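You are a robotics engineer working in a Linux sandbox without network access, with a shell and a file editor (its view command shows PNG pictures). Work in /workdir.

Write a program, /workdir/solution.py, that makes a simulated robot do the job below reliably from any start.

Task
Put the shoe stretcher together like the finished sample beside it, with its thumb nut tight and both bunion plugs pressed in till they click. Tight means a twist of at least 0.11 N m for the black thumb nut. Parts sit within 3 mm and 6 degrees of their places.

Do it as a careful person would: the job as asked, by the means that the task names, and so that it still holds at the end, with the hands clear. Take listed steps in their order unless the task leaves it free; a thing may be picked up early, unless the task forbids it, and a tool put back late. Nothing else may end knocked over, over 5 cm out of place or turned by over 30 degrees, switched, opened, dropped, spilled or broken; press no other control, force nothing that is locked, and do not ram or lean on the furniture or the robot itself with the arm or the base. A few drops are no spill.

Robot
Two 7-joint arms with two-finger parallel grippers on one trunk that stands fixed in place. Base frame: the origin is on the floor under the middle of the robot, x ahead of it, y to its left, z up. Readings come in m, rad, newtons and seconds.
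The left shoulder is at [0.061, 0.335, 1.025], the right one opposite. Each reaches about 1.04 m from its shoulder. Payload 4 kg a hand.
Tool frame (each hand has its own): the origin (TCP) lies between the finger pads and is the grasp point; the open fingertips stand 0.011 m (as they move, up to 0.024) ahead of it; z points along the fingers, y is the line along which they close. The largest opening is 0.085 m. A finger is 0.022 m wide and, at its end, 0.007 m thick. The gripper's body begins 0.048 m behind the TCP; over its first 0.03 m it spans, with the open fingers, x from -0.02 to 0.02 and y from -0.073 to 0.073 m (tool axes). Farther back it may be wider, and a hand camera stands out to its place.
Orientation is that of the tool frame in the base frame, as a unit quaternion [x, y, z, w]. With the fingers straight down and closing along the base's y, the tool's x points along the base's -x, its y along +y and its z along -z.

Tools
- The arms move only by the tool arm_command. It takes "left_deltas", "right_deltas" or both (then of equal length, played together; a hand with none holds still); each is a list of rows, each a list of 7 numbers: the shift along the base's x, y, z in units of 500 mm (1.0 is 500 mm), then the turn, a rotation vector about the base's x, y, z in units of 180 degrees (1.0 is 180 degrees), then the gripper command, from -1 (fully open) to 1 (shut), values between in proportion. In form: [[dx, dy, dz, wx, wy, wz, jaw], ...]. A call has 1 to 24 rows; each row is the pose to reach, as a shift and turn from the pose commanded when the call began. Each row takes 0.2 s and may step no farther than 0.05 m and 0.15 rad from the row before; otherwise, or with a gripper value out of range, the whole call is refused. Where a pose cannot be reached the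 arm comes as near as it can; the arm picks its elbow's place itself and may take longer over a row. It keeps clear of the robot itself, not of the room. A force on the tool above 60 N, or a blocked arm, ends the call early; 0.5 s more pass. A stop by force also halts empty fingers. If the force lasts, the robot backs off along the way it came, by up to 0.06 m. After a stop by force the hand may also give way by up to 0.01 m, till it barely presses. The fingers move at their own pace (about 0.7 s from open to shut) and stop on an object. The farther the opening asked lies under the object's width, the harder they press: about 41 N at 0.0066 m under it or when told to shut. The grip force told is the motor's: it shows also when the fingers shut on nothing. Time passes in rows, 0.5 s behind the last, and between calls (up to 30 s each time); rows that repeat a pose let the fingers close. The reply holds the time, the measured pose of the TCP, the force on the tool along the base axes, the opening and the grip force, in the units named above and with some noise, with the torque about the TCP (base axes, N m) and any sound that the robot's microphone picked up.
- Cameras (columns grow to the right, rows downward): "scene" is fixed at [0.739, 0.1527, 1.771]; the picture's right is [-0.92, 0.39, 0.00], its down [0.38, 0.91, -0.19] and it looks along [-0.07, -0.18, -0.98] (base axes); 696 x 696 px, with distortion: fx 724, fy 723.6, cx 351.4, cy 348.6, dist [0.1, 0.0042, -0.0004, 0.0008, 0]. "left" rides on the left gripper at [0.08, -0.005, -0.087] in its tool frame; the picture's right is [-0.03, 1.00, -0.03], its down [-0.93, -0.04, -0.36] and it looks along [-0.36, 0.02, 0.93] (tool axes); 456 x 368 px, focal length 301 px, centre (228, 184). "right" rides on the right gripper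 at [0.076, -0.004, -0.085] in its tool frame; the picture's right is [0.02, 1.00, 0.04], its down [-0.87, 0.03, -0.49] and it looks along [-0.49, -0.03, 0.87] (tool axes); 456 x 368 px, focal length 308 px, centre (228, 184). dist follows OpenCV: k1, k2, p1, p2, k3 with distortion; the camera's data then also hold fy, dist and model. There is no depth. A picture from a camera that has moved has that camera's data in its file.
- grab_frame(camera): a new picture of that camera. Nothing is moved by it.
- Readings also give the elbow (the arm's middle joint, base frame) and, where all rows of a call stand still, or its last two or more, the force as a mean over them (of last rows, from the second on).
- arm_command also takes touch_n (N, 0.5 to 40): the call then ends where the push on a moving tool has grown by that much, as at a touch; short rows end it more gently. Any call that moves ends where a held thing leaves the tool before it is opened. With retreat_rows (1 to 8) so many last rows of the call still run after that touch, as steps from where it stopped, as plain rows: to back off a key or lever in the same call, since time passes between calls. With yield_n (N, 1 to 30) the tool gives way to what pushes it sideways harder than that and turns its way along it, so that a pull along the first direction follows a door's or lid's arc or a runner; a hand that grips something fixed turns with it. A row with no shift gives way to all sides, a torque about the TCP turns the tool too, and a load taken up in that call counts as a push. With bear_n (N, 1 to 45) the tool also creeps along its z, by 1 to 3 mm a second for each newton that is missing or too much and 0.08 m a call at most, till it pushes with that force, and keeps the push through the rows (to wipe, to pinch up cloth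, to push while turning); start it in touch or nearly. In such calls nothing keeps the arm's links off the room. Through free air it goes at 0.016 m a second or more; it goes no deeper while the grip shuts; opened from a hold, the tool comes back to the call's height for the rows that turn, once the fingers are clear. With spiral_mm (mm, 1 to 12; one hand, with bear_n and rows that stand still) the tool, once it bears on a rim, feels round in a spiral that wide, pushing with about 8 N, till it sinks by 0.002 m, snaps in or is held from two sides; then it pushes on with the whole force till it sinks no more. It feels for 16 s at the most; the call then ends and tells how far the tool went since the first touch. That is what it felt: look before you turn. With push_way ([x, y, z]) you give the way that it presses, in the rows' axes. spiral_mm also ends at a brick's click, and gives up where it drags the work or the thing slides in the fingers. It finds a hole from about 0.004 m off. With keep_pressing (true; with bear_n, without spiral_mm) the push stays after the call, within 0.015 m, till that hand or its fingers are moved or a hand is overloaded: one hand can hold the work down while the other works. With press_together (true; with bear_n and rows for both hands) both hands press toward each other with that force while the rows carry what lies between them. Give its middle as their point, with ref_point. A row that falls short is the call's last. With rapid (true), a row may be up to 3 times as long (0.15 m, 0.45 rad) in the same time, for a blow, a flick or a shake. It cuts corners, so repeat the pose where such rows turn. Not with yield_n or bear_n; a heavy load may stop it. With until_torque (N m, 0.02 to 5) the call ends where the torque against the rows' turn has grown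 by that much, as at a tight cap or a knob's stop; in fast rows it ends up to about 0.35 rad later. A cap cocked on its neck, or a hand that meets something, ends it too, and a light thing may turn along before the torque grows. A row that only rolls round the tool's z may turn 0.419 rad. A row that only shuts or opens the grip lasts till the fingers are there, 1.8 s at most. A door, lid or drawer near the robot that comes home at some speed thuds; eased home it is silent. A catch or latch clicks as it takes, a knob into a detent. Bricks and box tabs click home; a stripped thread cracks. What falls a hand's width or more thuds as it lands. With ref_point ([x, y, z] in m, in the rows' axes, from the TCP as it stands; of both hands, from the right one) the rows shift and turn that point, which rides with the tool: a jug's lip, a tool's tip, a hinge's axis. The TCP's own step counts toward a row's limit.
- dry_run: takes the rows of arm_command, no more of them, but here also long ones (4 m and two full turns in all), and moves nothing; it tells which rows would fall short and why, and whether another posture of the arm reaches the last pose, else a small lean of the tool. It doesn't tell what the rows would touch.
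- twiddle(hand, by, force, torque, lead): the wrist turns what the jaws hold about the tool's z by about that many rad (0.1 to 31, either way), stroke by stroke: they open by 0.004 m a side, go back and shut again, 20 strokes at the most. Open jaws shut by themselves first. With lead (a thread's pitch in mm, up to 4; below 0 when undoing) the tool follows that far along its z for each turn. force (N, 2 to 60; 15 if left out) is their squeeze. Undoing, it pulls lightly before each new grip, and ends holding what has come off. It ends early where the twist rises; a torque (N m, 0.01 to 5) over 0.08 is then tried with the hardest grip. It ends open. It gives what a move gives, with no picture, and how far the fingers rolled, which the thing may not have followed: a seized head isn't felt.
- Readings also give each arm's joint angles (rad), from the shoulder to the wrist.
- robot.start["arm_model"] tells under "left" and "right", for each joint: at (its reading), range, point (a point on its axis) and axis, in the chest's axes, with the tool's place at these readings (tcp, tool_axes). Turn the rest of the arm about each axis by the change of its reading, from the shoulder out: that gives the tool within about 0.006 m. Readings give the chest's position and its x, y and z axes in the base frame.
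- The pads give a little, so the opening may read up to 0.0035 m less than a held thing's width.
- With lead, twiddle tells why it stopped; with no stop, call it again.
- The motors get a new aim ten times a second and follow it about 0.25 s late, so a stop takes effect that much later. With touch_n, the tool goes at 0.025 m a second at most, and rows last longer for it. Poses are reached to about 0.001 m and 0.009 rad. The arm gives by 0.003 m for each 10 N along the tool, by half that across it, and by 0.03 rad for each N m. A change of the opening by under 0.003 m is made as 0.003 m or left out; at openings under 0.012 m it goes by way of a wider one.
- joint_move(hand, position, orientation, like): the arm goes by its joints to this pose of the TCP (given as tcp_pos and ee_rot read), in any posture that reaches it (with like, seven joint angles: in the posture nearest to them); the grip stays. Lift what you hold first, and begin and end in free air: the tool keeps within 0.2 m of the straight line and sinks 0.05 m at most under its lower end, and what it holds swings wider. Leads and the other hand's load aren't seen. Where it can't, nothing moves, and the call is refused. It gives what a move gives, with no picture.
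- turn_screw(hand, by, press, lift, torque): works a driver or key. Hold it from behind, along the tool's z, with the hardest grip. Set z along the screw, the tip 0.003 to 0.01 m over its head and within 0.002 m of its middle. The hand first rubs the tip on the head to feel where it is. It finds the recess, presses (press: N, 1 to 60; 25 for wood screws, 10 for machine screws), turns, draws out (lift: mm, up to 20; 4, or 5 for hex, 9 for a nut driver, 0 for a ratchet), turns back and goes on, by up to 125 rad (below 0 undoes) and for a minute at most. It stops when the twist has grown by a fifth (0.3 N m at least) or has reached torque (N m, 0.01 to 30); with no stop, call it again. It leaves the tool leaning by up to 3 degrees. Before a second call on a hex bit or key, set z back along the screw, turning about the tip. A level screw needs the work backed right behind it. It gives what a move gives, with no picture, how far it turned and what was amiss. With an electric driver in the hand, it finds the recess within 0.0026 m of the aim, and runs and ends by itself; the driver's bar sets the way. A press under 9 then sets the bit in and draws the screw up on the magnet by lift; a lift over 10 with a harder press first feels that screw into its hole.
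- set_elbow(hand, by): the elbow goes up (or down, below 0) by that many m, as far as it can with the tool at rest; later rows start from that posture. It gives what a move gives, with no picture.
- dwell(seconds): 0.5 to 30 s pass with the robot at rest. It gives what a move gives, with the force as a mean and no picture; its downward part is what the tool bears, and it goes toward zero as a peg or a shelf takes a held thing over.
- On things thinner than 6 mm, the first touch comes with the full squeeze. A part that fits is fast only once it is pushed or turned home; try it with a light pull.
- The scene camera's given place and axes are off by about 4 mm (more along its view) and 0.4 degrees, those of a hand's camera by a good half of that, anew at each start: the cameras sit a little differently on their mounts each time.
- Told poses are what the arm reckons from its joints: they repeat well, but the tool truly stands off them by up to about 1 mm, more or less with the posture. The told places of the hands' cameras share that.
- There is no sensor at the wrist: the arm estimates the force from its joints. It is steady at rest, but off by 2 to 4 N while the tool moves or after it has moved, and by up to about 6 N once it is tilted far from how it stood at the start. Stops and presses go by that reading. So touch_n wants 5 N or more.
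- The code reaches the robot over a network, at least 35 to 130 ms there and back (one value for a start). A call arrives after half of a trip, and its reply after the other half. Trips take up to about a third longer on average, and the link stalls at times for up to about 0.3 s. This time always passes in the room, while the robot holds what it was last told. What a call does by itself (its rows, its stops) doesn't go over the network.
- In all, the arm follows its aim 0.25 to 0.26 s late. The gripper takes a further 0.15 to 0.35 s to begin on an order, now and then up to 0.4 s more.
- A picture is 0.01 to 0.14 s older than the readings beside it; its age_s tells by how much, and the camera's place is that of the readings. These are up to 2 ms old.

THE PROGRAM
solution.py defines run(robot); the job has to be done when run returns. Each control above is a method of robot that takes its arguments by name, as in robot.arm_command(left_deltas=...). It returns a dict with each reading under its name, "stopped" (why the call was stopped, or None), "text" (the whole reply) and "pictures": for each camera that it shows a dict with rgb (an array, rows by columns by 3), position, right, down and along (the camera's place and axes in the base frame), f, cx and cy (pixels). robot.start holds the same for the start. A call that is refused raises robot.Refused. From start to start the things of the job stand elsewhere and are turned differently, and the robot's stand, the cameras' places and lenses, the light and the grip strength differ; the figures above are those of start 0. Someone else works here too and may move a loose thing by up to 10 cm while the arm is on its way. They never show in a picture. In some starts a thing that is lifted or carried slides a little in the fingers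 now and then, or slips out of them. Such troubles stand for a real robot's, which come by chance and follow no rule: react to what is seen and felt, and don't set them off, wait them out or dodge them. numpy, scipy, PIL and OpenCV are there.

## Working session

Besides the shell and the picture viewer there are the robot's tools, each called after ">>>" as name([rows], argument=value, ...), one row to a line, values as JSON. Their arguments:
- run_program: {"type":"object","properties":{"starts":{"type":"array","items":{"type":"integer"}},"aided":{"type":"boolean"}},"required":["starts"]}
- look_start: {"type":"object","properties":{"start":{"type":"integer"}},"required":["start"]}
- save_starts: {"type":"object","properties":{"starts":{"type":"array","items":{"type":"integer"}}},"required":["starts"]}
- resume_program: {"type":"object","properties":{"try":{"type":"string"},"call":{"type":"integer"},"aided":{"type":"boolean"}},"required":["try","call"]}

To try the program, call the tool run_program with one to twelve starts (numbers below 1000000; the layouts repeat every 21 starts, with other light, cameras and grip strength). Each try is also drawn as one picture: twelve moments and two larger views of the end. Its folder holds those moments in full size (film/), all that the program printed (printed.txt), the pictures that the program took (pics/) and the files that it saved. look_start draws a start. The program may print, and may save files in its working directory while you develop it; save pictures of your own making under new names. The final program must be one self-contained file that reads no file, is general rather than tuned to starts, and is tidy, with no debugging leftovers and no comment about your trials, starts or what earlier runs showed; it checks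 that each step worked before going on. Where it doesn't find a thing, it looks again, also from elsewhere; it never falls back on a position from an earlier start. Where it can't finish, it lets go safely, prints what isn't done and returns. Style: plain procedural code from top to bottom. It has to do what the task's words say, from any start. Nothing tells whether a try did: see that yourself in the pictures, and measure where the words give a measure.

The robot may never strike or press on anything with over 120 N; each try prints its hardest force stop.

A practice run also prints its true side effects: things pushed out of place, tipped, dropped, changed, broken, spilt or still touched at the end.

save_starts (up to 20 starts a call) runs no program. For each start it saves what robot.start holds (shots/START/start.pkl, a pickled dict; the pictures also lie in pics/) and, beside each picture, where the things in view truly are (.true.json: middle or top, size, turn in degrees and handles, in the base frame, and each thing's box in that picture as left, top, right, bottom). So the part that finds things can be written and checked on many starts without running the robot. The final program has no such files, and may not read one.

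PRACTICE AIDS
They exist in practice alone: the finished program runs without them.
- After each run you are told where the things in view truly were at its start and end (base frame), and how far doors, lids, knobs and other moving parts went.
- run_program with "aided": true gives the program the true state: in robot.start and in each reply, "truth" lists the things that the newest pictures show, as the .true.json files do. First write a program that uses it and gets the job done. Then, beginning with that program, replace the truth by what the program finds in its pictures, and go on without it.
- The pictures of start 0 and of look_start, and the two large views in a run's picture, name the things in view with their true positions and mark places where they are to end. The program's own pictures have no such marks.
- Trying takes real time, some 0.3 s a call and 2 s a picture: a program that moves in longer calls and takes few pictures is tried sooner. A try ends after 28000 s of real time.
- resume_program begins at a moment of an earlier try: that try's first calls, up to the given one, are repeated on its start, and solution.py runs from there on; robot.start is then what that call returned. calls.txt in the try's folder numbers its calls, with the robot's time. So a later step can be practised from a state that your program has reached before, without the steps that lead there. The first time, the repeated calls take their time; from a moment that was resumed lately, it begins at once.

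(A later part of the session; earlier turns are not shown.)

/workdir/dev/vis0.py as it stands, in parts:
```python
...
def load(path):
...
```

```bash
cd /workdir && cat dev/vis0.py && cat dev/shapes.py dev/shapes2.py dev/shapes3.py dev/mont.py
```

```text
import numpy as np, cv2, pickle
from scipy.spatial import ConvexHull
from kin import unit,rot,rz,ry,rx,rvec,Rot,UP,wrap
from mont import mont
MM=0.001
def pose(R=np.eye(3),p=(0,0,0)):
    T=np.eye(4); T[:3,:3]=R; T[:3,3]=p; return T
inv=np.linalg.inv
def put(T,P): return np.asarray(P)@T[:3,:3].T+T[:3,3]
def camT(pic):
    R=Rot.from_matrix(np.array([pic['right'],pic['down'],pic['along']]).T).as_matrix()
    return pose(R,pic['position'])
def project(pic,P,T=None):
    T=pic['T'] if T is None else T
    c=(np.asarray(P)-T[:3,3])@T[:3,:3]; z=np.maximum(c[...,2],1e-3)
    x,y=c[...,0]/z,c[...,1]/z
    if pic.get('dist') is not None:
        k1,k2,p1,p2,k3=pic['dist']; r=np.minimum(x*x+y*y,1.); g=1+r*(k1+r*(k2+r*k3))
        x,y=x*g+2*p1*x*y+p2*(r+2*x*x),y*g+p1*(r+2*y*y)+2*p2*x*y
    return np.stack([pic['f']*x+pic['cx']-.5,pic.get('fy',pic['f'])*y+pic['cy']-.5],-1)
def prep(pic):
    pic['T']=camT(pic)
    g=np.log(cv2.GaussianBlur(pic['rgb'].astype(np.float32),(0,0),0.6)+60)
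    pic['ch']=np.dstack([g.mean(2),1.6*(g[...,0]-g[...,1]),1.0*((g[...,0]+g[...,1])/2-g[...,2])]).astype(np.float32)
    return pic
def solid(v):
    v=np.asarray(v,float); h=ConvexHull(v); eq=h.equations
    i,k=np.nonzero(h.neighbors>np.arange(len(eq))[:,None]); j=h.neighbors[i,k]
    c=np.sum(eq[i,:3]*eq[j,:3],1); m=c<0.99999; i,j,k=i[m],j[m],k[m]
    return dict(v=v,a=h.simplices[i,(k+1)%3],b=h.simplices[i,(k+2)%3],n0=eq[i],n1=eq[j],sharp=c[m]<0.6,planes=np.unique(eq.round(6),axis=0))
def ring(v):
    n=len(v); return dict(v=np.asarray(v),a=np.arange(n),b=(np.arange(n)+1)%n,ring=True)
def hidden(P,eye,s,margin):
    pl=s['planes']; a=P@pl[:,:3].T+pl[:,3]-margin; b=pl[:,:3]@eye+pl[:,3]-margin
    with np.errstate(divide='ignore',invalid='ignore'): t=a/(a-b)
    lo=np.where((a>0),np.where(b>0,2,t),0).max(1); hi=np.where((a<=0)&(b>0),t,1).min(1)
    return lo<hi
def outline(model,eye,gap,creases=True):
    out=[]; off=0
    for s in model:
        if s.get('ring'):
            v=s['v']; n=unit(np.cross(v[len(v)//3]-v[0],v[2*len(v)//3]-v[0])); m=np.full(len(v),unit(eye-v[0])@n>0.35)
        else:
            f0=s['n0'][:,:3]@eye+s['n0'][:,3]>0; f1=s['n1'][:,:3]@eye+s['n1'][:,3]>0
            m=(f0!=f1)|(f0&f1&s['sharp']&creases)
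        a,b=s['a'][m],s['b'][m]
        if len(a):
            d=s['v'][b]-s['v'][a]; L=np.linalg.norm(np.cross(d,unit(eye-s['v'].mean(0))),axis=1)+1e-9; c=np.cumsum(L)
            at=np.arange(gap/2,c[-1],gap); e=np.searchsorted(c,at); t=1-(c[e]-at)/L[e]
            P=s['v'][a[e]]+d[e]*t[:,None]; vis=np.ones(len(P),bool)
            if not s.get('ring'):
                for o in model:
                    if o is not s and not o.get('ring'): vis&=~hidden(P,eye,o,-0.00015)
            out.append(np.c_[a[e]+off,b[e]+off,t][vis])
        off+=len(s['v'])
    o=np.vstack(out); return o[:,0].astype(int),o[:,1].astype(int),o[:,2]
def verts(model): return np.vstack([s['v'] for s in model])
def sample(img,uv): return cv2.remap(img,uv[...,0].astype(np.float32),uv[...,1].astype(np.float32),cv2.INTER_LINEAR,borderMode=cv2.BORDER_REPLICATE)
def edges(pic,uv,n,reach):
    ts=np.arange(-reach*2-1,reach*2+1.01,0.5); tg=np.c_[-n[:,1],n[:,0]]
    g=uv[:,None]+n[:,None]*ts[None,:,None]
    pr=sum(sample(pic['ch'],g+k*tg[:,None]) for k in (-1.2,0,1.2))/3
    e=np.linalg.norm(pr[:,2:]-pr[:,:-2],axis=2); ts=ts[1:-1]
    mid=e[:,1:-1]; pk=(mid>=e[:,:-2])&(mid>e[:,2:])
    sc=pk*mid**2/(mid**2+0.08**2)*np.exp(-0.5*(ts[1:-1]/reach)**2)
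    k=sc.argmax(1); r=np.arange(len(k)); l,c,h=e[r,k],e[r,k+1],e[r,k+2]
    off=ts[k+1]+0.25*np.clip((l-h)/(l-2*c+h-1e-9),-1,1)
    return off,(c**2/(c**2+0.04**2))*(sc[r,k]>0)
def observe(pic,model,T,reach,occ=(),gap=0.0012,Tc=None,creases=True):
    Tc=pic['T'] if Tc is None else Tc
    eye=put(inv(T),Tc[:3,3]); a,b,t=outline(model,eye,gap,creases); V=put(T,verts(model))
    P=V[a]+(V[b]-V[a])*t[:,None]; uv=project(pic,P,Tc); d=project(pic,P+1e-3*(V[b]-V[a]),Tc)-uv
    n=np.c_[d[:,1],-d[:,0]]/(np.linalg.norm(d,axis=1)[:,None]+1e-15)
    H,W=pic['rgb'].shape[:2]; m=(uv[:,0]>3)&(uv[:,0]<W-4)&(uv[:,1]>3)&(uv[:,1]<H-4)
    for om,oT in occ:
        for o in om:
            if not o.get('ring'): m&=~hidden(put(inv(oT),P),put(inv(oT),Tc[:3,3]),o,0.001)
    a,b,t,uv,n=a[m],b[m],t[m],uv[m],n[m]
    if not len(a): return dict(a=a,b=b,t=t,n=n,goal=uv,w=t,uv=uv,off=t)
    off,w=edges(pic,uv,n,reach)
    return dict(a=a,b=b,t=t,n=n,goal=uv+n*off[:,None],w=w,uv=uv,off=off)
def overlay(pic,o,z=3,box=None):
    im=cv2.resize(pic['rgb'],None,fx=z,fy=z,interpolation=cv2.INTER_CUBIC)
    for u,off,w in zip(o['uv'],o['off'],o['w']):
        cv2.circle(im,tuple(np.round(((u+.5)*z-.5)*8).astype(int)),7,(0,255,255) if abs(off)<0.8 and w>0.3 else (255,0,0),-1,cv2.LINE_AA,3)
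    if box is None:
        lo=np.maximum(o['uv'].min(0)-8,0); hi=o['uv'].max(0)+8; box=[*lo,*hi]
    b=(np.array(box)*z).astype(int); return im[b[1]:b[3],b[0]:b[2]]
def prism(xy,z0,z1): xy=np.asarray(xy); return np.vstack([np.c_[xy,np.full(len(xy),z)] for z in (z0,z1)])
def circle(r,n=24): a=np.arange(n)*2*np.pi/n; return r*np.c_[np.cos(a),np.sin(a)]
def lathe(prof,n=24): return np.vstack([np.c_[circle(r,n),np.full(n,z)] for r,z in prof])
def fingerverts(th,w):
    half,tip,length,t1,t2,r,dy=th
    a=np.linspace(0,np.pi/2,5); out=[]
    lift=np.sqrt(57.15**2-(w/2-5.2)**2)-np.sqrt(57.15**2-(42.6-5.2)**2)
    xz=np.array([[s*(half-r+r*np.cos(k)),tip-r+r*np.sin(k)] for s in (1,-1) for k in a]+[[half,tip-length],[-half,tip-length]])+[0,lift]
    for s in (1,-1):
        for y0,y1 in ((0,t1),(t1,t2)):
            out.append(prism(xz,s*(w/2+dy+y0),s*(w/2+dy+y1))[:,[0,2,1]]*MM)
    return out
def delta(x,c=np.zeros(3)):
    R=rot(x[3:6]); return pose(R,x[:3]+c-R@c)
def shapefit(views,make,th,sig,X,psig,sched,pivot,occ=lambda p:(),gap=0.0012,quiet=False,keep=None):
    """make(th,view)->list of (kind,verts) in the view's frame; X per-view corrections"""
    th=np.array(th,float); th0=th.copy(); sig=np.broadcast_to(sig,th.shape); pr=1/np.array(psig)**2; nt=len(th)
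    for reach in sched:
        obs=[]; cache={}
        for p,x in zip(views,X):
            key=p.get('key',id(p))
            if key not in cache:
                mk=make(th,p); model=[solid(v) if k=='s' else ring(v) for k,v in mk]; V=verts(model)
                dV=np.array([(np.vstack([np.reshape(v,(-1,3)) for k,v in make(th+1e-3*e,p)])-V)/1e-3 for e in np.eye(nt)])
                cache[key]=model,V,dV
            model,V,dV=cache[key]; c=pivot(p); T=delta(x,c)
            o=observe(p,model,T,reach,occ(p),gap); p['o']=o
            t=o['t'][:,None]; P=V[o['a']]*(1-t)+V[o['b']]*t; dP=dV[:,o['a']]*(1-t)+dV[:,o['b']]*t
            f=lambda x,P:np.sum((project(p,put(delta(x,c),P))-o['goal'])*o['n'],-1)
            r=f(x,P); Jx=np.array([(f(x+1e-6*e,P)-r)/1e-6 for e in np.eye(6)]).T
            Jt=((f(x,P+1e-2*dP)-r)/1e-2).T
            obs.append([r,Jx,Jt,o['w']*(1 if keep is None else keep(P))])
        for it in range(3):
            A=np.diag(1/sig**2); g=(th-th0)/sig**2; st=[]
            for (r,Jx,Jt,w0),x in zip(obs,X):
                w=w0/(1+(r/(0.4*reach))**2)/2
                Hx=np.linalg.inv(Jx.T@(Jx*w[:,None])+np.diag(pr)); B=Jx.T@(Jt*w[:,None]); gx=Jx.T@(w*r)+pr*x
                A=A+Jt.T@(Jt*w[:,None])-B.T@Hx@B; g=g+Jt.T@(w*r)-B.T@Hx@gx; st.append((Hx,B,gx))
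            d=-np.linalg.solve(A,g); th+=d
            for k,(Hx,B,gx) in enumerate(st):
                dx=-Hx@(gx+B@d); X[k]+=dx; obs[k][0]=obs[k][0]+obs[k][1]@dx+obs[k][2]@d
        r=np.concatenate([o[0] for o in obs])
        if not quiet: print(reach,'med',np.round(np.median(np.abs(r)),3),'in',np.round(np.mean(np.abs(r)<0.7),3))
    return th,X,np.sqrt(np.diag(np.linalg.inv(A)))
def fingerverts(th,w):
    half,tip,length,t1,t2,r,dy,lean=th
    a=np.linspace(0,np.pi/2,5); out=[]
    lift=np.sqrt(57.15**2-(w/2-5.2)**2)-np.sqrt(57.15**2-(42.6-5.2)**2)
    xz=np.array([[s*(half-r+r*np.cos(k)),tip-r+r*np.sin(k)] for s in (1,-1) for k in a]+[[half,tip-length],[-half,tip-length]])+[0,lift]
    for s in (1,-1):
        for y0,y1 in ((0,t1),(t1,t2)):
            v=prism(xz,s*(w/2+dy+y0),s*(w/2+dy+y1))[:,[0,2,1]]; v[:,1]+=s*lean*(v[:,2]-tip-lift+18)/37
            out.append(v*MM)
    return out
hullsolid=solid
def solid(g):
    g=np.asarray(g,float)
    if g.ndim==2: return hullsolid(g)
    K,N=g.shape[:2]; v=g.reshape(-1,3); nx=np.roll(g,-1,1)
    side=np.cross(nx[1:]-g[:-1],g[1:]-nx[:-1]); caps=np.cross(g,nx).sum(1)
    f=np.concatenate([np.tile(-caps[0],(1,N,1)),side,np.tile(caps[-1],(1,N,1))])
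    f*=np.sign(caps[-1]@(g[-1]-g[0]).mean(0))/(np.linalg.norm(f,axis=2,keepdims=True)+1e-18)
    i=np.arange(K*N).reshape(K,N)
    a=np.r_[i.ravel(),i[:-1].ravel()]; b=np.r_[np.roll(i,-1,1).ravel(),i[1:].ravel()]
    n0=np.concatenate([f[:-1],f[1:-1]]).reshape(-1,3); n1=np.concatenate([f[1:],np.roll(f[1:-1],1,1)]).reshape(-1,3)
    mid=(v[a]+v[b])/2
    return dict(v=v,a=a,b=b,n0=np.c_[n0,-np.sum(n0*mid,1)],n1=np.c_[n1,-np.sum(n1*mid,1)],sharp=np.sum(n0*n1,1)<0.5,planes=np.unique(ConvexHull(v).equations.round(6),axis=0))
FING=[10.89,10.66,37.19,1.44,6.61,4.87,-0.08,0]
def fingers(w): return [solid(v) for v in fingerverts(FING,w*1000)]
def fitpose(views,model,T0,psig,sched,c,occ=lambda p:(),x0=np.zeros(6)):
    V=put(T0,verts(model)); x=x0.copy(); pr=1/np.array(psig)**2
    for reach in sched:
        R=[];J=[];W=[]
        for p in views:
            o=p['o']=observe(p,model,delta(x,c)@T0,reach,occ(p)); P=V[o['a']]+(V[o['b']]-V[o['a']])*o['t'][:,None]
            f=lambda x:np.sum((project(p,put(delta(x,c),P))-o['goal'])*o['n'],1)
            r=f(x); R.append(r); J.append(np.array([(f(x+1e-6*e)-r)/1e-6 for e in np.eye(6)]).T); W.append(o['w'])
        r=np.concatenate(R); J=np.vstack(J); W=np.concatenate(W)
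        for it in range(3):
            w=W/(1+(r/(0.4*reach))**2)/2
            d=-np.linalg.solve(J.T@(J*w[:,None])+np.diag(pr),J.T@(w*r)+pr*x); x+=d; r=r+J@d
    return delta(x,c)@T0,np.mean(W*(np.abs(r)<0.7)),x
def load(path):
    L=[prep(p) for p in pickle.load(open(path,'rb'))]
    for h in ('left','right'):
        ps=[p for p in L if p['cam']==h]
        if not ps: continue
        M=[inv(pose(p['R'],p['tcp']))@p['T'] for p in ps]
        M=pose(Rot.from_matrix([m[:3,:3] for m in M]).mean().as_matrix(),np.mean([m[:3,3] for m in M],0))
        op=[dict(p,T=M) for p in ps if p['width']>0.084][:8]; fm=fingers(op[0]['width'])
        best=max((fitpose(op[:2],fm,np.eye(4),[.002]*3+[.003]*3,[5,3,2,1],M[:3,3],x0=np.array([dx,dy,dx*.7,0,0,0])) for dx in (-.003,-.001,.001,.003) for dy in (-.003,-.001,.001,.003)),key=lambda r:r[1])
        D,sc,x=fitpose(op,fm,np.eye(4),[.002]*3+[.003]*3,[1,1],M[:3,3],x0=best[2]); print(h,'cal',sc,x*1000)
        for p in ps:
            p['Tt']=p['T']@inv(M); p['T']=p['Tt']@inv(D)@M; p['occ']=[(fingers(p['width']),p['Tt'])]
    return L
def truthpose(p,name,near=None):
    ts=[t for t in p['truth'] if name in t['name']]
    if not ts: return None
    t=ts[0] if near is None else min(ts,key=lambda t:np.linalg.norm(np.array(t['centre'])-near))
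    return pose(rz(np.radians(t['yaw'])),[*t['centre'][:2],t['foot_top_z'][0]])
GAM=[2.2]
MIX=np.array([[1/3,1/3,1/3],[1.6,-1.6,0],[.5,.5,-1]],np.float32).T
def prep(pic):
    if 'T' not in pic: pic['T']=camT(pic)
    pic['ch']=cv2.GaussianBlur((pic['rgb'].astype(np.float32)/255)**GAM[0],(0,0),0.6)
    return pic
def edges(pic,uv,n,reach):
    ts=np.arange(-reach*2-1,reach*2+1.01,0.5); tg=np.c_[-n[:,1],n[:,0]]
    g=uv[:,None]+n[:,None]*ts[None,:,None]
    pr=sum(sample(pic['ch'],g+k*tg[:,None]) for k in (-1.2,0,1.2))/3
    e=np.linalg.norm((pr[:,2:]-pr[:,:-2])@MIX,axis=2); ts=ts[2:-2]
    mid=e[:,1:-1]; pk=(mid>=e[:,:-2])&(mid>e[:,2:]); st=mid/(pr[:,2:-2].mean(2)+0.02)
    sc=pk*st**2/(st**2+0.2**2)*np.exp(-0.5*(ts/reach)**2)
    k=sc.argmax(1); r=np.arange(len(k)); l,c,h=e[r,k],e[r,k+1],e[r,k+2]
    off=ts[k]+0.25*np.clip((l-h)/(l-2*c+h-1e-9),-1,1); c=st[r,k]
    return off,(c**2/(c**2+0.1**2))*(sc[r,k]>0)
from vis0 import *
import sys
from scipy.interpolate import PchipInterpolator as PC
A,B=pickle.load(open('cal.pkl','rb'))
def P2(xy,z0,z1): return prism(xy,z0,z1).reshape(2,-1,3)
def LA(prof,n=24): return lathe(prof,n).reshape(-1,n,3)
def LX(prof,z,n=24): return LA(prof,n)[...,[2,0,1]]+[0,0,z]
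def hole(x,y,z,r,slope=0): c=circle(r,16); return np.c_[c+[x,y],z+slope*c[:,0]]
def getviews(name,tags,near=None,Tm=np.eye(4),logs=(A,B)):
    out=[]
    for L in logs:
        for p in L:
            if p['tag'] not in tags: continue
            T=truthpose(p,name,near)
            if T is None: continue
            T=T@Tm; Tc=p['T']; q=prep(dict(p)); q['T']=inv(T)@Tc; q['occ']=[(m,inv(T)@t) for m,t in p['occ']]; q['key']=0; out.append(q)
    return out
FR=np.array([0,.12,.23,.36,.5,.62,.74,.84,.91,.96,.985,1])
def toe(sgn):
    def make(th,p):
        x0,x1,yi,H,xk,ht,e,zw,tuck,h1,h2,hy,hr,sx,sy,sz,sr=th[:17]; w=th[17:]
        xs=x0+FR*(x1-x0); xs[2]=xk
        top=lambda x:np.interp(x,[x0,xk,x1],[H,H,ht]); a=np.linspace(0,np.pi/2,9); g=[]
        xx=np.sort(np.r_[xs,(xs[1:]+xs[:-1])/2])
        for x,wk in zip(xx,PC(xs,w)(xx)):
            h=top(x); yz=[(0,0),(wk*tuck,0)]+list(zip(wk*np.abs(np.cos(a))**e,h*(zw+(1-zw)*np.sin(a)**e)))
            g.append([(x,sgn*(yi+y),z) for y,z in yz])
        sl=(ht-H)/(x1-xk)
        return [('s',np.array(g)*MM),('r',hole(h1,sgn*hy,top(h1),hr,sl)*MM),('r',hole(h2,sgn*hy,top(h2),hr,sl)*MM),('r',hole(sx,sgn*sy,sz,sr)*MM)]
    return make
def run(views,make,th,sig,sched=(5,4,3,3,2,2,1.5,1.5,1,1,1),show=(),z=3,cols=3,psig=[.0005]*3+[.004]*3,c=np.zeros(3)):
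    X=np.zeros((len(views),6))
    th,X,sd=shapefit(views,make,th,sig,X,psig,sched,lambda p:c,lambda p:p['occ'],gap=0.0008,quiet=True)
    print('th',np.round(th,2).tolist()); print('sd',np.round(sd,2).tolist()); print('X',X.mean(0)*1000,X.std(0)*1000)
    print(np.round([np.mean(np.abs(p['o']['off'])<0.7) for p in views],2))
    return [overlay(views[i],views[i]['o'],z) for i in show]
def spindle(th,p):
    x0,w0,x1,w1,x2,w2,x3,w3,t,bx,bw,bh,sx,sr,sh,p1,p2,py,pr,ph,pt,rz_,rr,c1,c2,cr,ct,k0,k1,ka,kb,kc,kd=th
    o=[(x0,w0),(x1,w1),(x2,w2),(x3,w3)]
    m=[P2(o+[(x,-y) for x,y in o[::-1]],0,t),P2([(x0,bw),(bx,bw),(bx,-bw),(x0,-bw)],t,bh),LA([(sr,bh),(sr,sh-1),(sr-1,sh)],12)+[sx,0,0]]
    m+=[LA([(pr,t),(pr,ph-3),(pt,ph)],12)+[x,y,0] for x in (p1,p2) for y in (py,-py)]
    m+=[LX([(rr,k1),(rr,x0)],rz_,16)]+[LX([(cr,c-ct/2),(cr,c+ct/2)],rz_) for c in (c1,c2)]
    m+=[LX([(ka,k0),(kb,k0+(k1-k0)*.2),(kc,k0+(k1-k0)*.5),(kb,k0+(k1-k0)*.8),(kd,k1)],rz_)]
    return [('s',v*MM) for v in m]
def heel(th,p):
    xf,wf,xc,w,xb,H,e,sw,sh,tp=th; a=np.linspace(-np.pi/2,np.pi/2,21)
    o=np.array([(xf,-wf)]+[(xc+(xb-xc)*abs(np.cos(k))**e,w*np.sign(k)*abs(np.sin(k))**e) for k in a]+[(xf,wf)])
    g=P2(o,0,H); g[0,:,:2]*=tp
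    return [('s',g*MM),('r',np.array([(xf,sw,0),(xf,sw,sh),(xf,-sw,sh),(xf,-sw,0)])*MM)]
def bridge(th,p):
    a,b,r,H,hr=th
    o=[(sx*(a-r)+r*np.cos(k),sy*(b-r)+r*np.sin(k)) for q,(sx,sy) in enumerate([(1,1),(-1,1),(-1,-1),(1,-1)]) for k in q*np.pi/2+np.linspace(0,np.pi/2,5)]
    return [('s',P2(o,0,H)*MM),('r',hole(0,0,H,hr)*MM)]
def nut(th,p): r,H,hr=th; return [('s',LA([(r,0),(r,H)])*MM),('r',hole(0,0,H,hr)*MM)]
def plug(th,p):
    z0,z1,z2,z3,sr,r1,r2,ra,rb,st=th
    return [('s',LA([(r1,z1),(r2,z2),(ra,z2+(z3-z2)*.5),(rb,z2+(z3-z2)*.85),(0.8,z3)])*MM),('s',LA([(st,z0),(sr,z0+1.2),(sr,z1)],12)*MM)]
if __name__=='__main__':
    ims=[]
    sg=[2]*6+[.2,.2,.05]+[3]*8+[3]*12
    ims+=run(getviews('long',['long']),toe(1),[-69.5,69.5,-18.5,40,-38,7,.6,.2,1,-21,35,-8.5,3,10.6,-1,25,2.4, 28,31.5,34,36.5,37,36,32,26,20,13,8,4],sg,show=(13,19,23))
    ims+=run(getviews('short',['short'],logs=[B]),toe(-1),[-65,65,-18.5,40,-35,7,.6,.2,1,-16.5,39.5,-8.5,3,15,-1,23,2.4, 28,31.5,34,36.5,37,36,32,26,20,13,8,4],sg,show=(1,5,6))
    mont(ims,2,'../v/a.png',0.8)
    ims=run(getviews('spindle',['plate','collar']),spindle,[41,25.5,90,33.3,131,31,157.5,18.5,2,84,4.7,32,61,3,64,90,146,15.5,2.5,17,1.5,19,4.5,-35,-90,10.5,3.5,-157.5,-125,10,17,19,12],2,show=(3,9,13,15),c=np.array([.08,0,0]),z=2)
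    ims+=run(getviews('heel',['heel']),heel,[24,24.5,2,25.5,-24,50,1,5,23,1],[2]*6+[.1,2,2,.05],show=(1,11),z=3)
    ims+=run(getviews('bridge',['bridge']),bridge,[12.5,22,5,8.5,3.2],2,show=(4,),z=4)
    ims+=run(getviews('nut',['nut']),nut,[12.5,13,3],2,show=(4,),z=4)
    ims+=run(getviews('plug',['plug'],near=[.486,-.175,.735],Tm=pose(rx(np.pi/2),[0,0,.0075])),plug,[-10.5,-3,5,10.5,2.4,7.5,7.5,6.3,3.5,1.8],2,show=(1,7),z=6,psig=[.0005]*3+[.02]*3)
    mont(ims,3,'../v/b.png',0.7)
from shapes import *
import vis0
def aligned(name,tags,make,th,logs=(A,B),psig=[.002]*3+[.0001,.0001,.02],**kw):
    out=[]; model=[solid(v) if k=='s' else ring(v) for k,v in make(np.array(th,float),None)]
    for L in logs:
        for h in ('left','right'):
            vs=[p for p in getviews(name,tags,logs=[L],**kw) if p['cam']==h]
            if not vs: continue
            T,sc,x=fitpose(vs,model,np.eye(4),psig,[4,3,2,1.5,1],np.zeros(3),lambda p:p['occ']); print(name,h,np.round(sc,2),x*1000)
            for q in vs: q['T']=inv(T)@q['T']; q['occ']=[(m,inv(T)@t) for m,t in q['occ']]
            out+=vs
    return out
def go(name,tags,make,th,sg,logs=(A,B),al={},**kw): return run(aligned(name,tags,make,th,logs,**al),make,th,sg,sched=(3,2,2,1.5,1.5,1,1,1,1),**kw)
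sg=[2]*6+[.2,.2,.05]+[3]*8+[3]*12
ims=go('long',['long'],toe(1),[-69.6, 69.36, -18.7, 39.99, -35.03, 10.7, 0.46, 0.19, 1, -23.9, 33.24, -10.1, 2.9, 6.3, -0.76, 26.8, 2.4, 28.8, 32.77, 35.53, 37.08, 37.82, 37.21, 34.71, 29.95, 24.03, 17.04, 10.73, 6.25],sg,show=(19,))
ims+=go('short',['short'],toe(-1),[-65.1, 64.17, -18.7, 40., -30.13, 11.21, 0.48, 0.23, 0.99, -19.64, 37.58, -10.05, 2.9, 10.8, -1.05, 26.28, 2.4, 28.82, 32.43, 35.51, 36.7, 37.74, 37.49, 35.29, 30.71, 24.79, 17.58, 11.3, 6.34],sg,logs=[B],show=(6,))
go('spindle',['plate','collar'],spindle,[40.12, 25.87, 90.5, 33.77, 130.99, 31.88, 158.01, 19.28, 1.5, 82.71, 4.73, 31, 61.62, 3.01, 63.5, 89.2, 146.4, 14.54, 2.3, 20, 1.22, 19, 4, -35.63, -90.01, 10.26, 4, -161.59, -128.87, 7.52, 17.57, 18.97, 10.06],2,c=np.array([.08,0,0]))
go('heel',['heel'],heel,[24,24.5,2,25.5,-24,50,1,5,23,1],[2]*6+[.1,2,2,.05])
go('bridge',['bridge'],bridge,[12.5,22,5,8.5,3.2],2)
for g in (2.2,2.8):
    GAM[0]=g
    go('nut',['nut'],nut,[12.5,13.3,3],2)
    go('plug',['plug'],plug,[-10.5,-3,5,10.5,2.4,7.5,7.5,6.3,3.5,1.8],2,al=dict(near=[.486,-.175,.735],Tm=pose(rx(np.pi/2),[0,0,.009]),psig=[.003]*3+[.03]*3))
mont(ims,2,'../v/a.png',0.7)
from shapes import *
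import vis0
def aligned(name,tags,make,th,logs=(A,B),psig=[.002]*3+[.0001,.0001,.02],**kw):
    out=[]; model=[solid(v) if k=='s' else ring(v) for k,v in make(np.array(th,float),None)]
    for L in logs:
        for h in ('left','right'):
            vs=[p for p in getviews(name,tags,logs=[L],**kw) if p['cam']==h]
            if not vs: continue
            T,sc,x=fitpose(vs,model,np.eye(4),psig,[4,3,2,1.5,1],np.zeros(3),lambda p:p['occ']); print(name,h,np.round(sc,2),x*1000)
            for q in vs: q['T']=inv(T)@q['T']; q['occ']=[(m,inv(T)@t) for m,t in q['occ']]
            out+=vs
    return out
def go(name,tags,make,th,sg,logs=(A,B),al={},**kw): return run(aligned(name,tags,make,th,logs,**al),make,th,sg,sched=(3,2,2,1.5,1.5,1,1,1,1),**kw)
def toe2(sgn):
    def make(th,p):
        x0,x1,yi,H,xk,hm,ht,e,zw,tuck,t2,h1,h2,hy,hr,sx,sy,sz,sr=th[:19]; w=th[19:]
        xs=x0+FR*(x1-x0); xs[2]=xk
        top=lambda x:np.interp(x,[x0,xk,xs[6],x1],[H,H,hm,ht]); a=np.linspace(0,np.pi/2,9); g=[]
        xx=np.sort(np.r_[xs,(xs[1:]+xs[:-1])/2])
        for x,wk in zip(xx,PC(xs,w)(xx)):
            h=top(x); yz=[(0,0),(wk*tuck,0),(wk*t2,h*zw*.4)]+list(zip(wk*np.abs(np.cos(a))**e,h*(zw+(1-zw)*np.sin(a)**e)))
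            g.append([(x,sgn*(yi+y),z) for y,z in yz])
        sl=(ht-H)/(x1-xk)
        return [('s',np.array(g)*MM),('r',hole(h1,sgn*hy,top(h1),hr,sl)*MM),('r',hole(h2,sgn*hy,top(h2),hr,sl)*MM),('r',hole(sx,sgn*sy,sz,sr)*MM)]
    return make
if __name__=='__main__':
    sg=[2]*7+[.2,.2,.1,.1]+[3]*8+[3]*12
    ims=go('long',['long'],toe2(1),[-69.5, 69.42, -18.52, 40., -34.42, 22,12.5, 0.47, 0.2, .88,.97, -23.67, 33.51, -9.91, 3.08, 6.82, -2.29, 27.64, 2.44, 28.53, 32.24, 35.06, 36.55, 37.34, 36.76, 34.26, 29.55, 23.67, 16.75, 10.47, 5.87],sg,show=(19,22))
    ims+=go('short',['short'],toe2(-1),[-65.17, 64.08, -18.57, 39.9, -29.8, 22.5,12.5, 0.47, 0.2, .88,.97, -19.4, 37.77, -9.93, 3.07, 11.1, -2.29, 27.32, 2.48, 28.59, 32.11, 35.15, 36.24, 37.24, 36.98, 34.79, 30.27, 24.4, 17.36, 11.16, 6.2],sg,logs=[B],show=())
    exec(open('rect.py').read().split('def rectify')[1].split('ims=')[0].join(['def rectify','']))
    vs=aligned('spindle',['plate','collar'],spindle,[40.73, 25.47, 90.63, 33.24, 130.49, 31.33, 157.09, 18.93, 2.63, 82.85, 4.62, 31.27, 61.85, 2.87, 63.34, 88.58, 145.88, 14.3, 2.5, 21.11, 1.32, 20., 4, -34.6, -88.79, 10.13, 4.5, -160.17, -127.5, 7.31, 17.64, 19.09, 9.6])
    print([(i,np.round(p['T'][:3,3]*1000).tolist()) for i,p in enumerate(vs) if abs(p['T'][1,3])>.08])
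    Tb=pose(rz(np.radians(-94)),[.66,-.003,.728])
    ims+=[rectify(A[83],Tb,(20,130),(-150,-80),10),rectify(A[1],A[1]['Tt']@pose(rz(np.pi/2)),(-70,70),(-50,30),7,side=True)]
    mont(ims,2,'../v/a.png',0.8)
import sys,pickle,cv2,numpy as np
def mont(ims,cols,out,scale=1,labels=None):
    ims=[cv2.resize(i,None,fx=scale,fy=scale,interpolation=cv2.INTER_CUBIC) if scale!=1 else i.copy() for i in ims]
    H=max(i.shape[0] for i in ims); W=max(i.shape[1] for i in ims)
    rows=(len(ims)+cols-1)//cols
    M=np.zeros((rows*H,cols*W,3),np.uint8)
    for k,i in enumerate(ims):
        i=np.ascontiguousarray(i)
        if labels: cv2.putText(i,str(labels[k]),(3,14),0,0.5,(255,255,0),1)
        M[k//cols*H:k//cols*H+i.shape[0],k%cols*W:k%cols*W+i.shape[1]]=i
    cv2.imwrite(out,M[...,::-1])
if __name__=='__main__':
    L=pickle.load(open(sys.argv[1],'rb'))
    idx=eval(sys.argv[2])
    mont([L[i]['rgb'] for i in idx],int(sys.argv[3]),'/workdir/v/a.png',float(sys.argv[4]),[f"{i} {L[i]['tag']}" for i in idx])
```

View /workdir/start0/pics/000_scene.png

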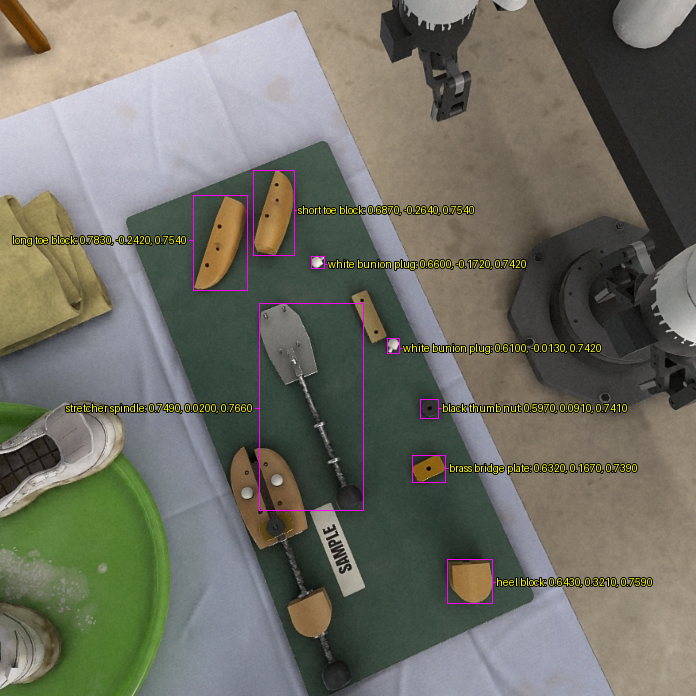

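```bash
cd /workdir && python3 -c "
import pickle
for f in ['runs/006_start33/log.pkl','runs/006_start12/log.pkl']:
    L=pickle.load(open(f,'rb'))
    print([(i,p['tag']) for i,p in enumerate(L)])
"; python3 dev/mont.py runs/006_start33/log.pkl "[12,16,30,36,42,60,83,84,85]" 3 1.2; cat runs/006_start33/printed.txt | tail -30
```

```text
[(0, 'finger'), (1, 'finger'), (2, 'finger'), (3, 'finger'), (4, 'finger'), (5, 'finger'), (6, 'finger'), (7, 'long'), (8, 'long'), (9, 'long'), (10, 'long'), (11, 'long'), (12, 'long'), (13, 'long'), (14, 'long'), (15, 'long'), (16, 'long'), (17, 'long'), (18, 'long'), (19, 'short'), (20, 'short'), (21, 'short'), (22, 'short'), (23, 'short'), (24, 'short'), (25, 'short'), (26, 'short'), (27, 'short'), (28, 'plate'), (29, 'plate'), (30, 'plate'), (31, 'plate'), (32, 'plate'), (33, 'plate'), (34, 'plate'), (35, 'plate'), (36, 'plate'), (37, 'plate'), (38, 'plate'), (39, 'plate'), (40, 'plug'), (41, 'plug'), (42, 'plug'), (43, 'plug'), (44, 'plug'), (45, 'plug'), (46, 'plug'), (47, 'plug'), (48, 'plug'), (49, 'finger'), (50, 'finger'), (51, 'finger'), (52, 'finger'), (53, 'finger'), (54, 'finger'), (55, 'finger'), (56, 'heel'), (57, 'heel'), (58, 'heel'), (59, 'heel'), (60, 'heel'), (61, 'heel'), (62, 'heel'), (63, 'heel'), (64, 'heel'), (65, 'heel'), (66, 'heel'), (67, 'heel'), (68, 'heel'), (69, 'heel'), (70, 'heel'), (71, 'bridge'), (72, 'bridge'), (73, 'bridge'), (74, 'bridge'), (75, 'bridge'), (76, 'bridge'), (77, 'nut'), (78, 'nut'), (79, 'nut'), (80, 'nut'), (81, 'nut'), (82, 'collar'), (83, 'collar'), (84, 'collar'), (85, 'collar'), (86, 'collar'), (87, 'sample'), (88, 'sample'), (89, 'sample'), (90, 'sample'), (91, 'sample')]
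[(0, 'finger'), (1, 'finger'), (2, 'finger'), (3, 'finger'), (4, 'finger'), (5, 'finger'), (6, 'finger'), (7, 'long'), (8, 'long'), (9, 'long'), (10, 'long'), (11, 'long'), (12, 'long'), (13, 'long'), (14, 'long'), (15, 'long'), (16, 'long'), (17, 'long'), (18, 'long'), (19, 'short'), (20, 'short'), (21, 'short'), (22, 'short'), (23, 'short'), (24, 'short'), (25, 'short'), (26, 'short'), (27, 'plate'), (28, 'plate'), (29, 'plate'), (30, 'plate'), (31, 'plate'), (32, 'plate'), (33, 'plate'), (34, 'plate'), (35, 'plate'), (36, 'plate'), (37, 'plate'), (38, 'plate'), (39, 'plug'), (40, 'plug'), (41, 'plug'), (42, 'plug'), (43, 'plug'), (44, 'plug'), (45, 'plug'), (46, 'plug'), (47, 'plug'), (48, 'finger'), (49, 'finger'), (50, 'finger'), (51, 'finger'), (52, 'finger'), (53, 'finger'), (54, 'finger'), (55, 'heel'), (56, 'heel'), (57, 'heel'), (58, 'heel'), (59, 'heel'), (60, 'heel'), (61, 'heel'), (62, 'heel'), (63, 'heel'), (64, 'heel'), (65, 'heel'), (66, 'heel'), (67, 'heel'), (68, 'heel'), (69, 'heel'), (70, 'bridge'), (71, 'bridge'), (72, 'bridge'), (73, 'bridge'), (74, 'bridge'), (75, 'nut'), (76, 'nut'), (77, 'nut'), (78, 'nut'), (79, 'nut'), (80, 'nut'), (81, 'collar'), (82, 'collar'), (83, 'collar'), (84, 'collar'), (85, 'collar'), (86, 'sample'), (87, 'sample'), (88, 'sample'), (89, 'sample'), (90, 'sample')]
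move left [0.5989 0.2351 0.8202] err [ 0.1  0.2 -0.1] [0.06 0.3  0.16] F [-0.2, -0.7, -0.1] w 0.0847 t 160.7 None [0.621, 0.845, 0.602, 1.485, -0.307, 0.906, -1.229] [ 0.55  1.14 -2.12]
move left [0.6298 0.2237 0.8202] err [ 0.5 -0.2 -0.5] [-0.05  0.05  0.1 ] F [-0.7, -0.2, -0.1] w 0.0847 t 163.1 None [0.595, 1.025, 0.75, 1.15, -0.471, 1.26, -1.894] [ 0.62  1.36 -2.64]
move left [0.6132 0.267  0.821 ] err [-0.2 -0.3  0.8] [ 0.25  0.02 -0.1 ] F [-3.2, -1.6, 0.1] w 0.0847 t 165.3 None [0.014, 0.787, 0.3, 1.667, -1.035, 0.908, -1.014] [ 0.5   0.58 -1.91]
move left [0.616  0.2782 0.821 ] err [-0.   0.1 -0.7] [-0.22  0.21  0.25] F [-1.4, -1.1, -2.7] w 0.0847 t 168.1 None [-0.056, 1.007, 0.241, 1.138, -0.672, 1.405, -0.75] [ 0.62  1.26 -1.23]
move left [0.6257 0.2846 0.821 ] err [0.2 0.1 0. ] [ 0.05  0.   -0.06] F [-1.2, -0.5, -1.0] w 0.0847 t 170.9 None [0.0, 1.274, 0.194, 0.501, -0.391, 1.888, -0.389] [ 0.71  1.87 -0.62]
move left [0.6442 0.2736 0.821 ] err [-0.   0.3  0.3] [-0.26  0.23 -0.05] F [0.4, 1.9, 0.5] w 0.0847 t 175.3 None [0.332, 1.218, 0.202, 0.63, 0.187, 1.7, 0.78] [0.7  1.84 0.53]
move left [0.6434 0.2621 0.821 ] err [-0.3  0.  -0.2] [-0.03 -0.05  0.05] F [-0.7, 0.1, 0.4] w 0.0847 t 178.2 None [0.475, 0.955, 0.175, 1.248, 0.452, 1.098, 1.15] [0.6  1.45 0.79]
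move left [0.6349 0.2542 0.821 ] err [-0.4 -0.7  0.2] [-0.17 -0.1  -0.06] F [-0.5, 0.7, 0.9] w 0.0847 t 181.0 None [0.463, 0.745, 0.145, 1.744, 0.833, 0.497, 1.415] [0.48 1.05 1.07]
move left [0.6233 0.2541 0.821 ] err [0.1 0.3 0.6] [ 0.12 -0.1  -0.19] F [-1.6, -2.3, -2.3] w 0.0847 t 183.8 None [0.309, 0.653, 0.234, 1.991, 1.182, -0.117, 1.873] [0.41 0.58 1.57]
move left [0.5749 0.1233 0.82  ] err [ 0.  -0.1 -0.7] [ 0.11  0.02 -0.04] F [-1.8, 0.5, -0.5] w 0.0847 t 186.8 None [0.056, 1.051, -0.703, 1.119, 0.531, 1.347, 2.543] [0.62 1.35 2.54]
move left [0.5523 0.1859 0.82  ] err [0.6 0.5 0.5] [ 0.18 -0.02  0.25] F [-1.2, -0.6, -1.0] w 0.0847 t 191.1 None [-0.077, 0.749, -0.393, 1.637, 0.108, 0.744, 1.216] [0.51 0.83 0.85]
move left [0.4942 0.1534 0.82  ] err [ 0.1 -0.3 -0.3] [-0.13 -0.1   0.01] F [0.3, -2.2, -0.5] w 0.0847 t 195.3 None [0.726, 0.6, 0.37, 1.929, -0.183, 0.489, -0.503] [ 0.43  0.86 -1.61]
move left [0.5522 0.1657 0.8139] err [-0.7  0.3  0.2] [ 0.09 -0.21 -0.39] F [-1.5, 0.5, -0.7] w 0.0847 t 197.5 None [0.223, 1.107, 0.08, 0.904, -0.271, 1.646, -0.339] [ 0.66  1.65 -0.67]
move left [0.5549 0.1267 0.8139] err [ 0.6 -0.2 -0.1] [0.27 0.23 0.1 ] F [1.6, 1.1, 0.3] w 0.0847 t 202.3 None [0.606, 1.025, -0.038, 1.108, 0.454, 1.412, 0.709] [0.63 1.62 0.44]
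move left [0.516  0.1303 0.8139] err [-0.  -0.2  0.1] [-0.18  0.17  0.08] F [0.4, -2.0, -2.3] w 0.0847 t 207.6 None [0.471, 0.604, -0.11, 2.178, 2.03, 0.321, 0.716] [0.35 0.82 1.06]
move left [0.6083 0.0559 0.822 ] err [-0.3 -0.4  0. ] [ 0.18 -0.05 -0.08] F [-0.6, -0.8, -1.5] w 0.0847 t 212.4 None [0.141, 0.925, -0.469, 1.267, 0.244, 0.923, 0.951] [0.59 0.98 0.77]
move left [0.5502 0.0234 0.822 ] err [-0.1  0.3 -0.4] [-0.04 -0.22  0.37] F [-0.6, -0.9, -0.6] w 0.0847 t 216.6 None [0.771, 0.777, 0.229, 1.497, -0.014, 0.744, -0.84] [ 0.55  1.02 -1.51]
move left [ 0.5916 -0.0286  0.822 ] err [0.5 0.2 0.2] [ 0.13 -0.04 -0.33] F [0.0, 0.9, 1.8] w 0.0847 t 220.8 None [0.794, 1.185, 0.581, 0.639, -0.407, 1.559, -2.421] [ 0.7   1.61 -2.81]
move left [0.5702 0.0266 0.8159] err [0.  0.3 0. ] [-0.07 -0.06 -0.17] F [-1.4, -1.9, -3.6] w 0.0847 t 223.2 None [0.267, 0.756, -0.091, 1.751, -0.953, 0.431, -1.436] [ 0.48  0.32 -2.77]
move left [0.572  0.0003 0.8159] err [0.8 0.  0.2] [-0.22  0.03  0.19] F [-1.4, -1.4, -0.4] w 0.0847 t 233.9 None [0.627, 0.756, -0.152, 1.761, 1.227, 0.435, 1.429] [0.47 0.86 1.31]
move left [0.7024 0.0566 0.8181] err [-0.2  0.2 -0.4] [-0.2  -0.07 -0.21] F [-1.3, -2.7, -1.9] w 0.0847 t 237.9 None [0.19, 1.23, -0.529, 0.574, 0.298, 1.389, 1.51] [0.71 1.41 1.47]
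move left [0.6483 0.0622 0.8181] err [ 0.1 -0.5  0.4] [ 0.11 -0.19  0.09] F [-1.5, -1.2, -0.4] w 0.0847 t 241.3 None [0.318, 0.888, -0.173, 1.269, 0.127, 0.799, 0.147] [ 0.59  0.93 -0.23]
move left [0.6285 0.0117 0.8181] err [-0.6 -0.2 -0.3] [-0.22 -0.13 -0.12] F [1.3, -0.3, 0.3] w 0.0847 t 244.8 None [0.73, 0.977, 0.3, 1.075, -0.073, 1.037, -1.19] [ 0.64  1.23 -1.68]
move left [0.6559 0.0219 0.814 ] err [0.2 0.5 0.7] [-0.22 -0.23 -0.05] F [-2.8, -3.6, -0.8] w 0.0847 t 248.8 None [0.305, 0.885, 0.04, 1.433, -0.843, 0.63, -1.593] [ 0.56  0.51 -2.47]
move left [0.666 0.009 0.814] err [-0.4 -0.6  0.2] [-0.1  -0.45  0.11] F [-0.6, -2.4, -1.8] w 0.0847 t 259.5 None [0.391, 0.897, -0.372, 1.499, 1.199, 0.564, 1.696] [0.54 0.8  1.62]
move left [0.7701 0.0849 0.8427] err [ 0.9  0.5 -0.2] [ 0.08  0.49 -0.05] F [-1.8, -2.4, -1.2] w 0.0847 t 261.3 None [0.124, 1.021, -0.59, 1.147, 0.965, 0.757, 2.274] [0.61 0.81 2.2 ]
move left [0.7831 0.2549 0.8427] err [-0.7 -0.7  0.2] [-0.14 -0.11 -0.22] F [-0.5, -1.2, -1.0] w 0.0847 t 263.3 None [-0.218, 0.976, -0.651, 1.304, 0.948, 0.621, 2.499] [0.59 0.67 2.45]
move left [0.7795 0.0786 0.8427] err [0.1 0.3 0.3] [ 0.09 -0.17  0.19] F [1.1, -2.4, -0.4] w 0.0847 t 265.5 None [0.349, 1.096, -0.389, 0.878, 0.885, 1.028, 1.845] [0.67 1.13 1.78]
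move left [0.7925 0.2486 0.8427] err [-0.1 -0.  -0.8] [0.07 0.08 0.07] F [1.0, -0.9, -0.9] w 0.0847 t 267.5 None [0.049, 0.984, -0.396, 1.143, 0.895, 0.812, 1.97] [0.62 0.96 1.86]
move left [0.8036 0.2476 0.8427] err [ 0.2 -0.1  0.7] [-0.06  0.12 -0.32] F [0.8, -1.7, 0.7] w 0.0847 t 269.8 None [0.209, 1.145, -0.278, 0.73, 0.78, 1.196, 1.677] [0.69 1.31 1.58]
```

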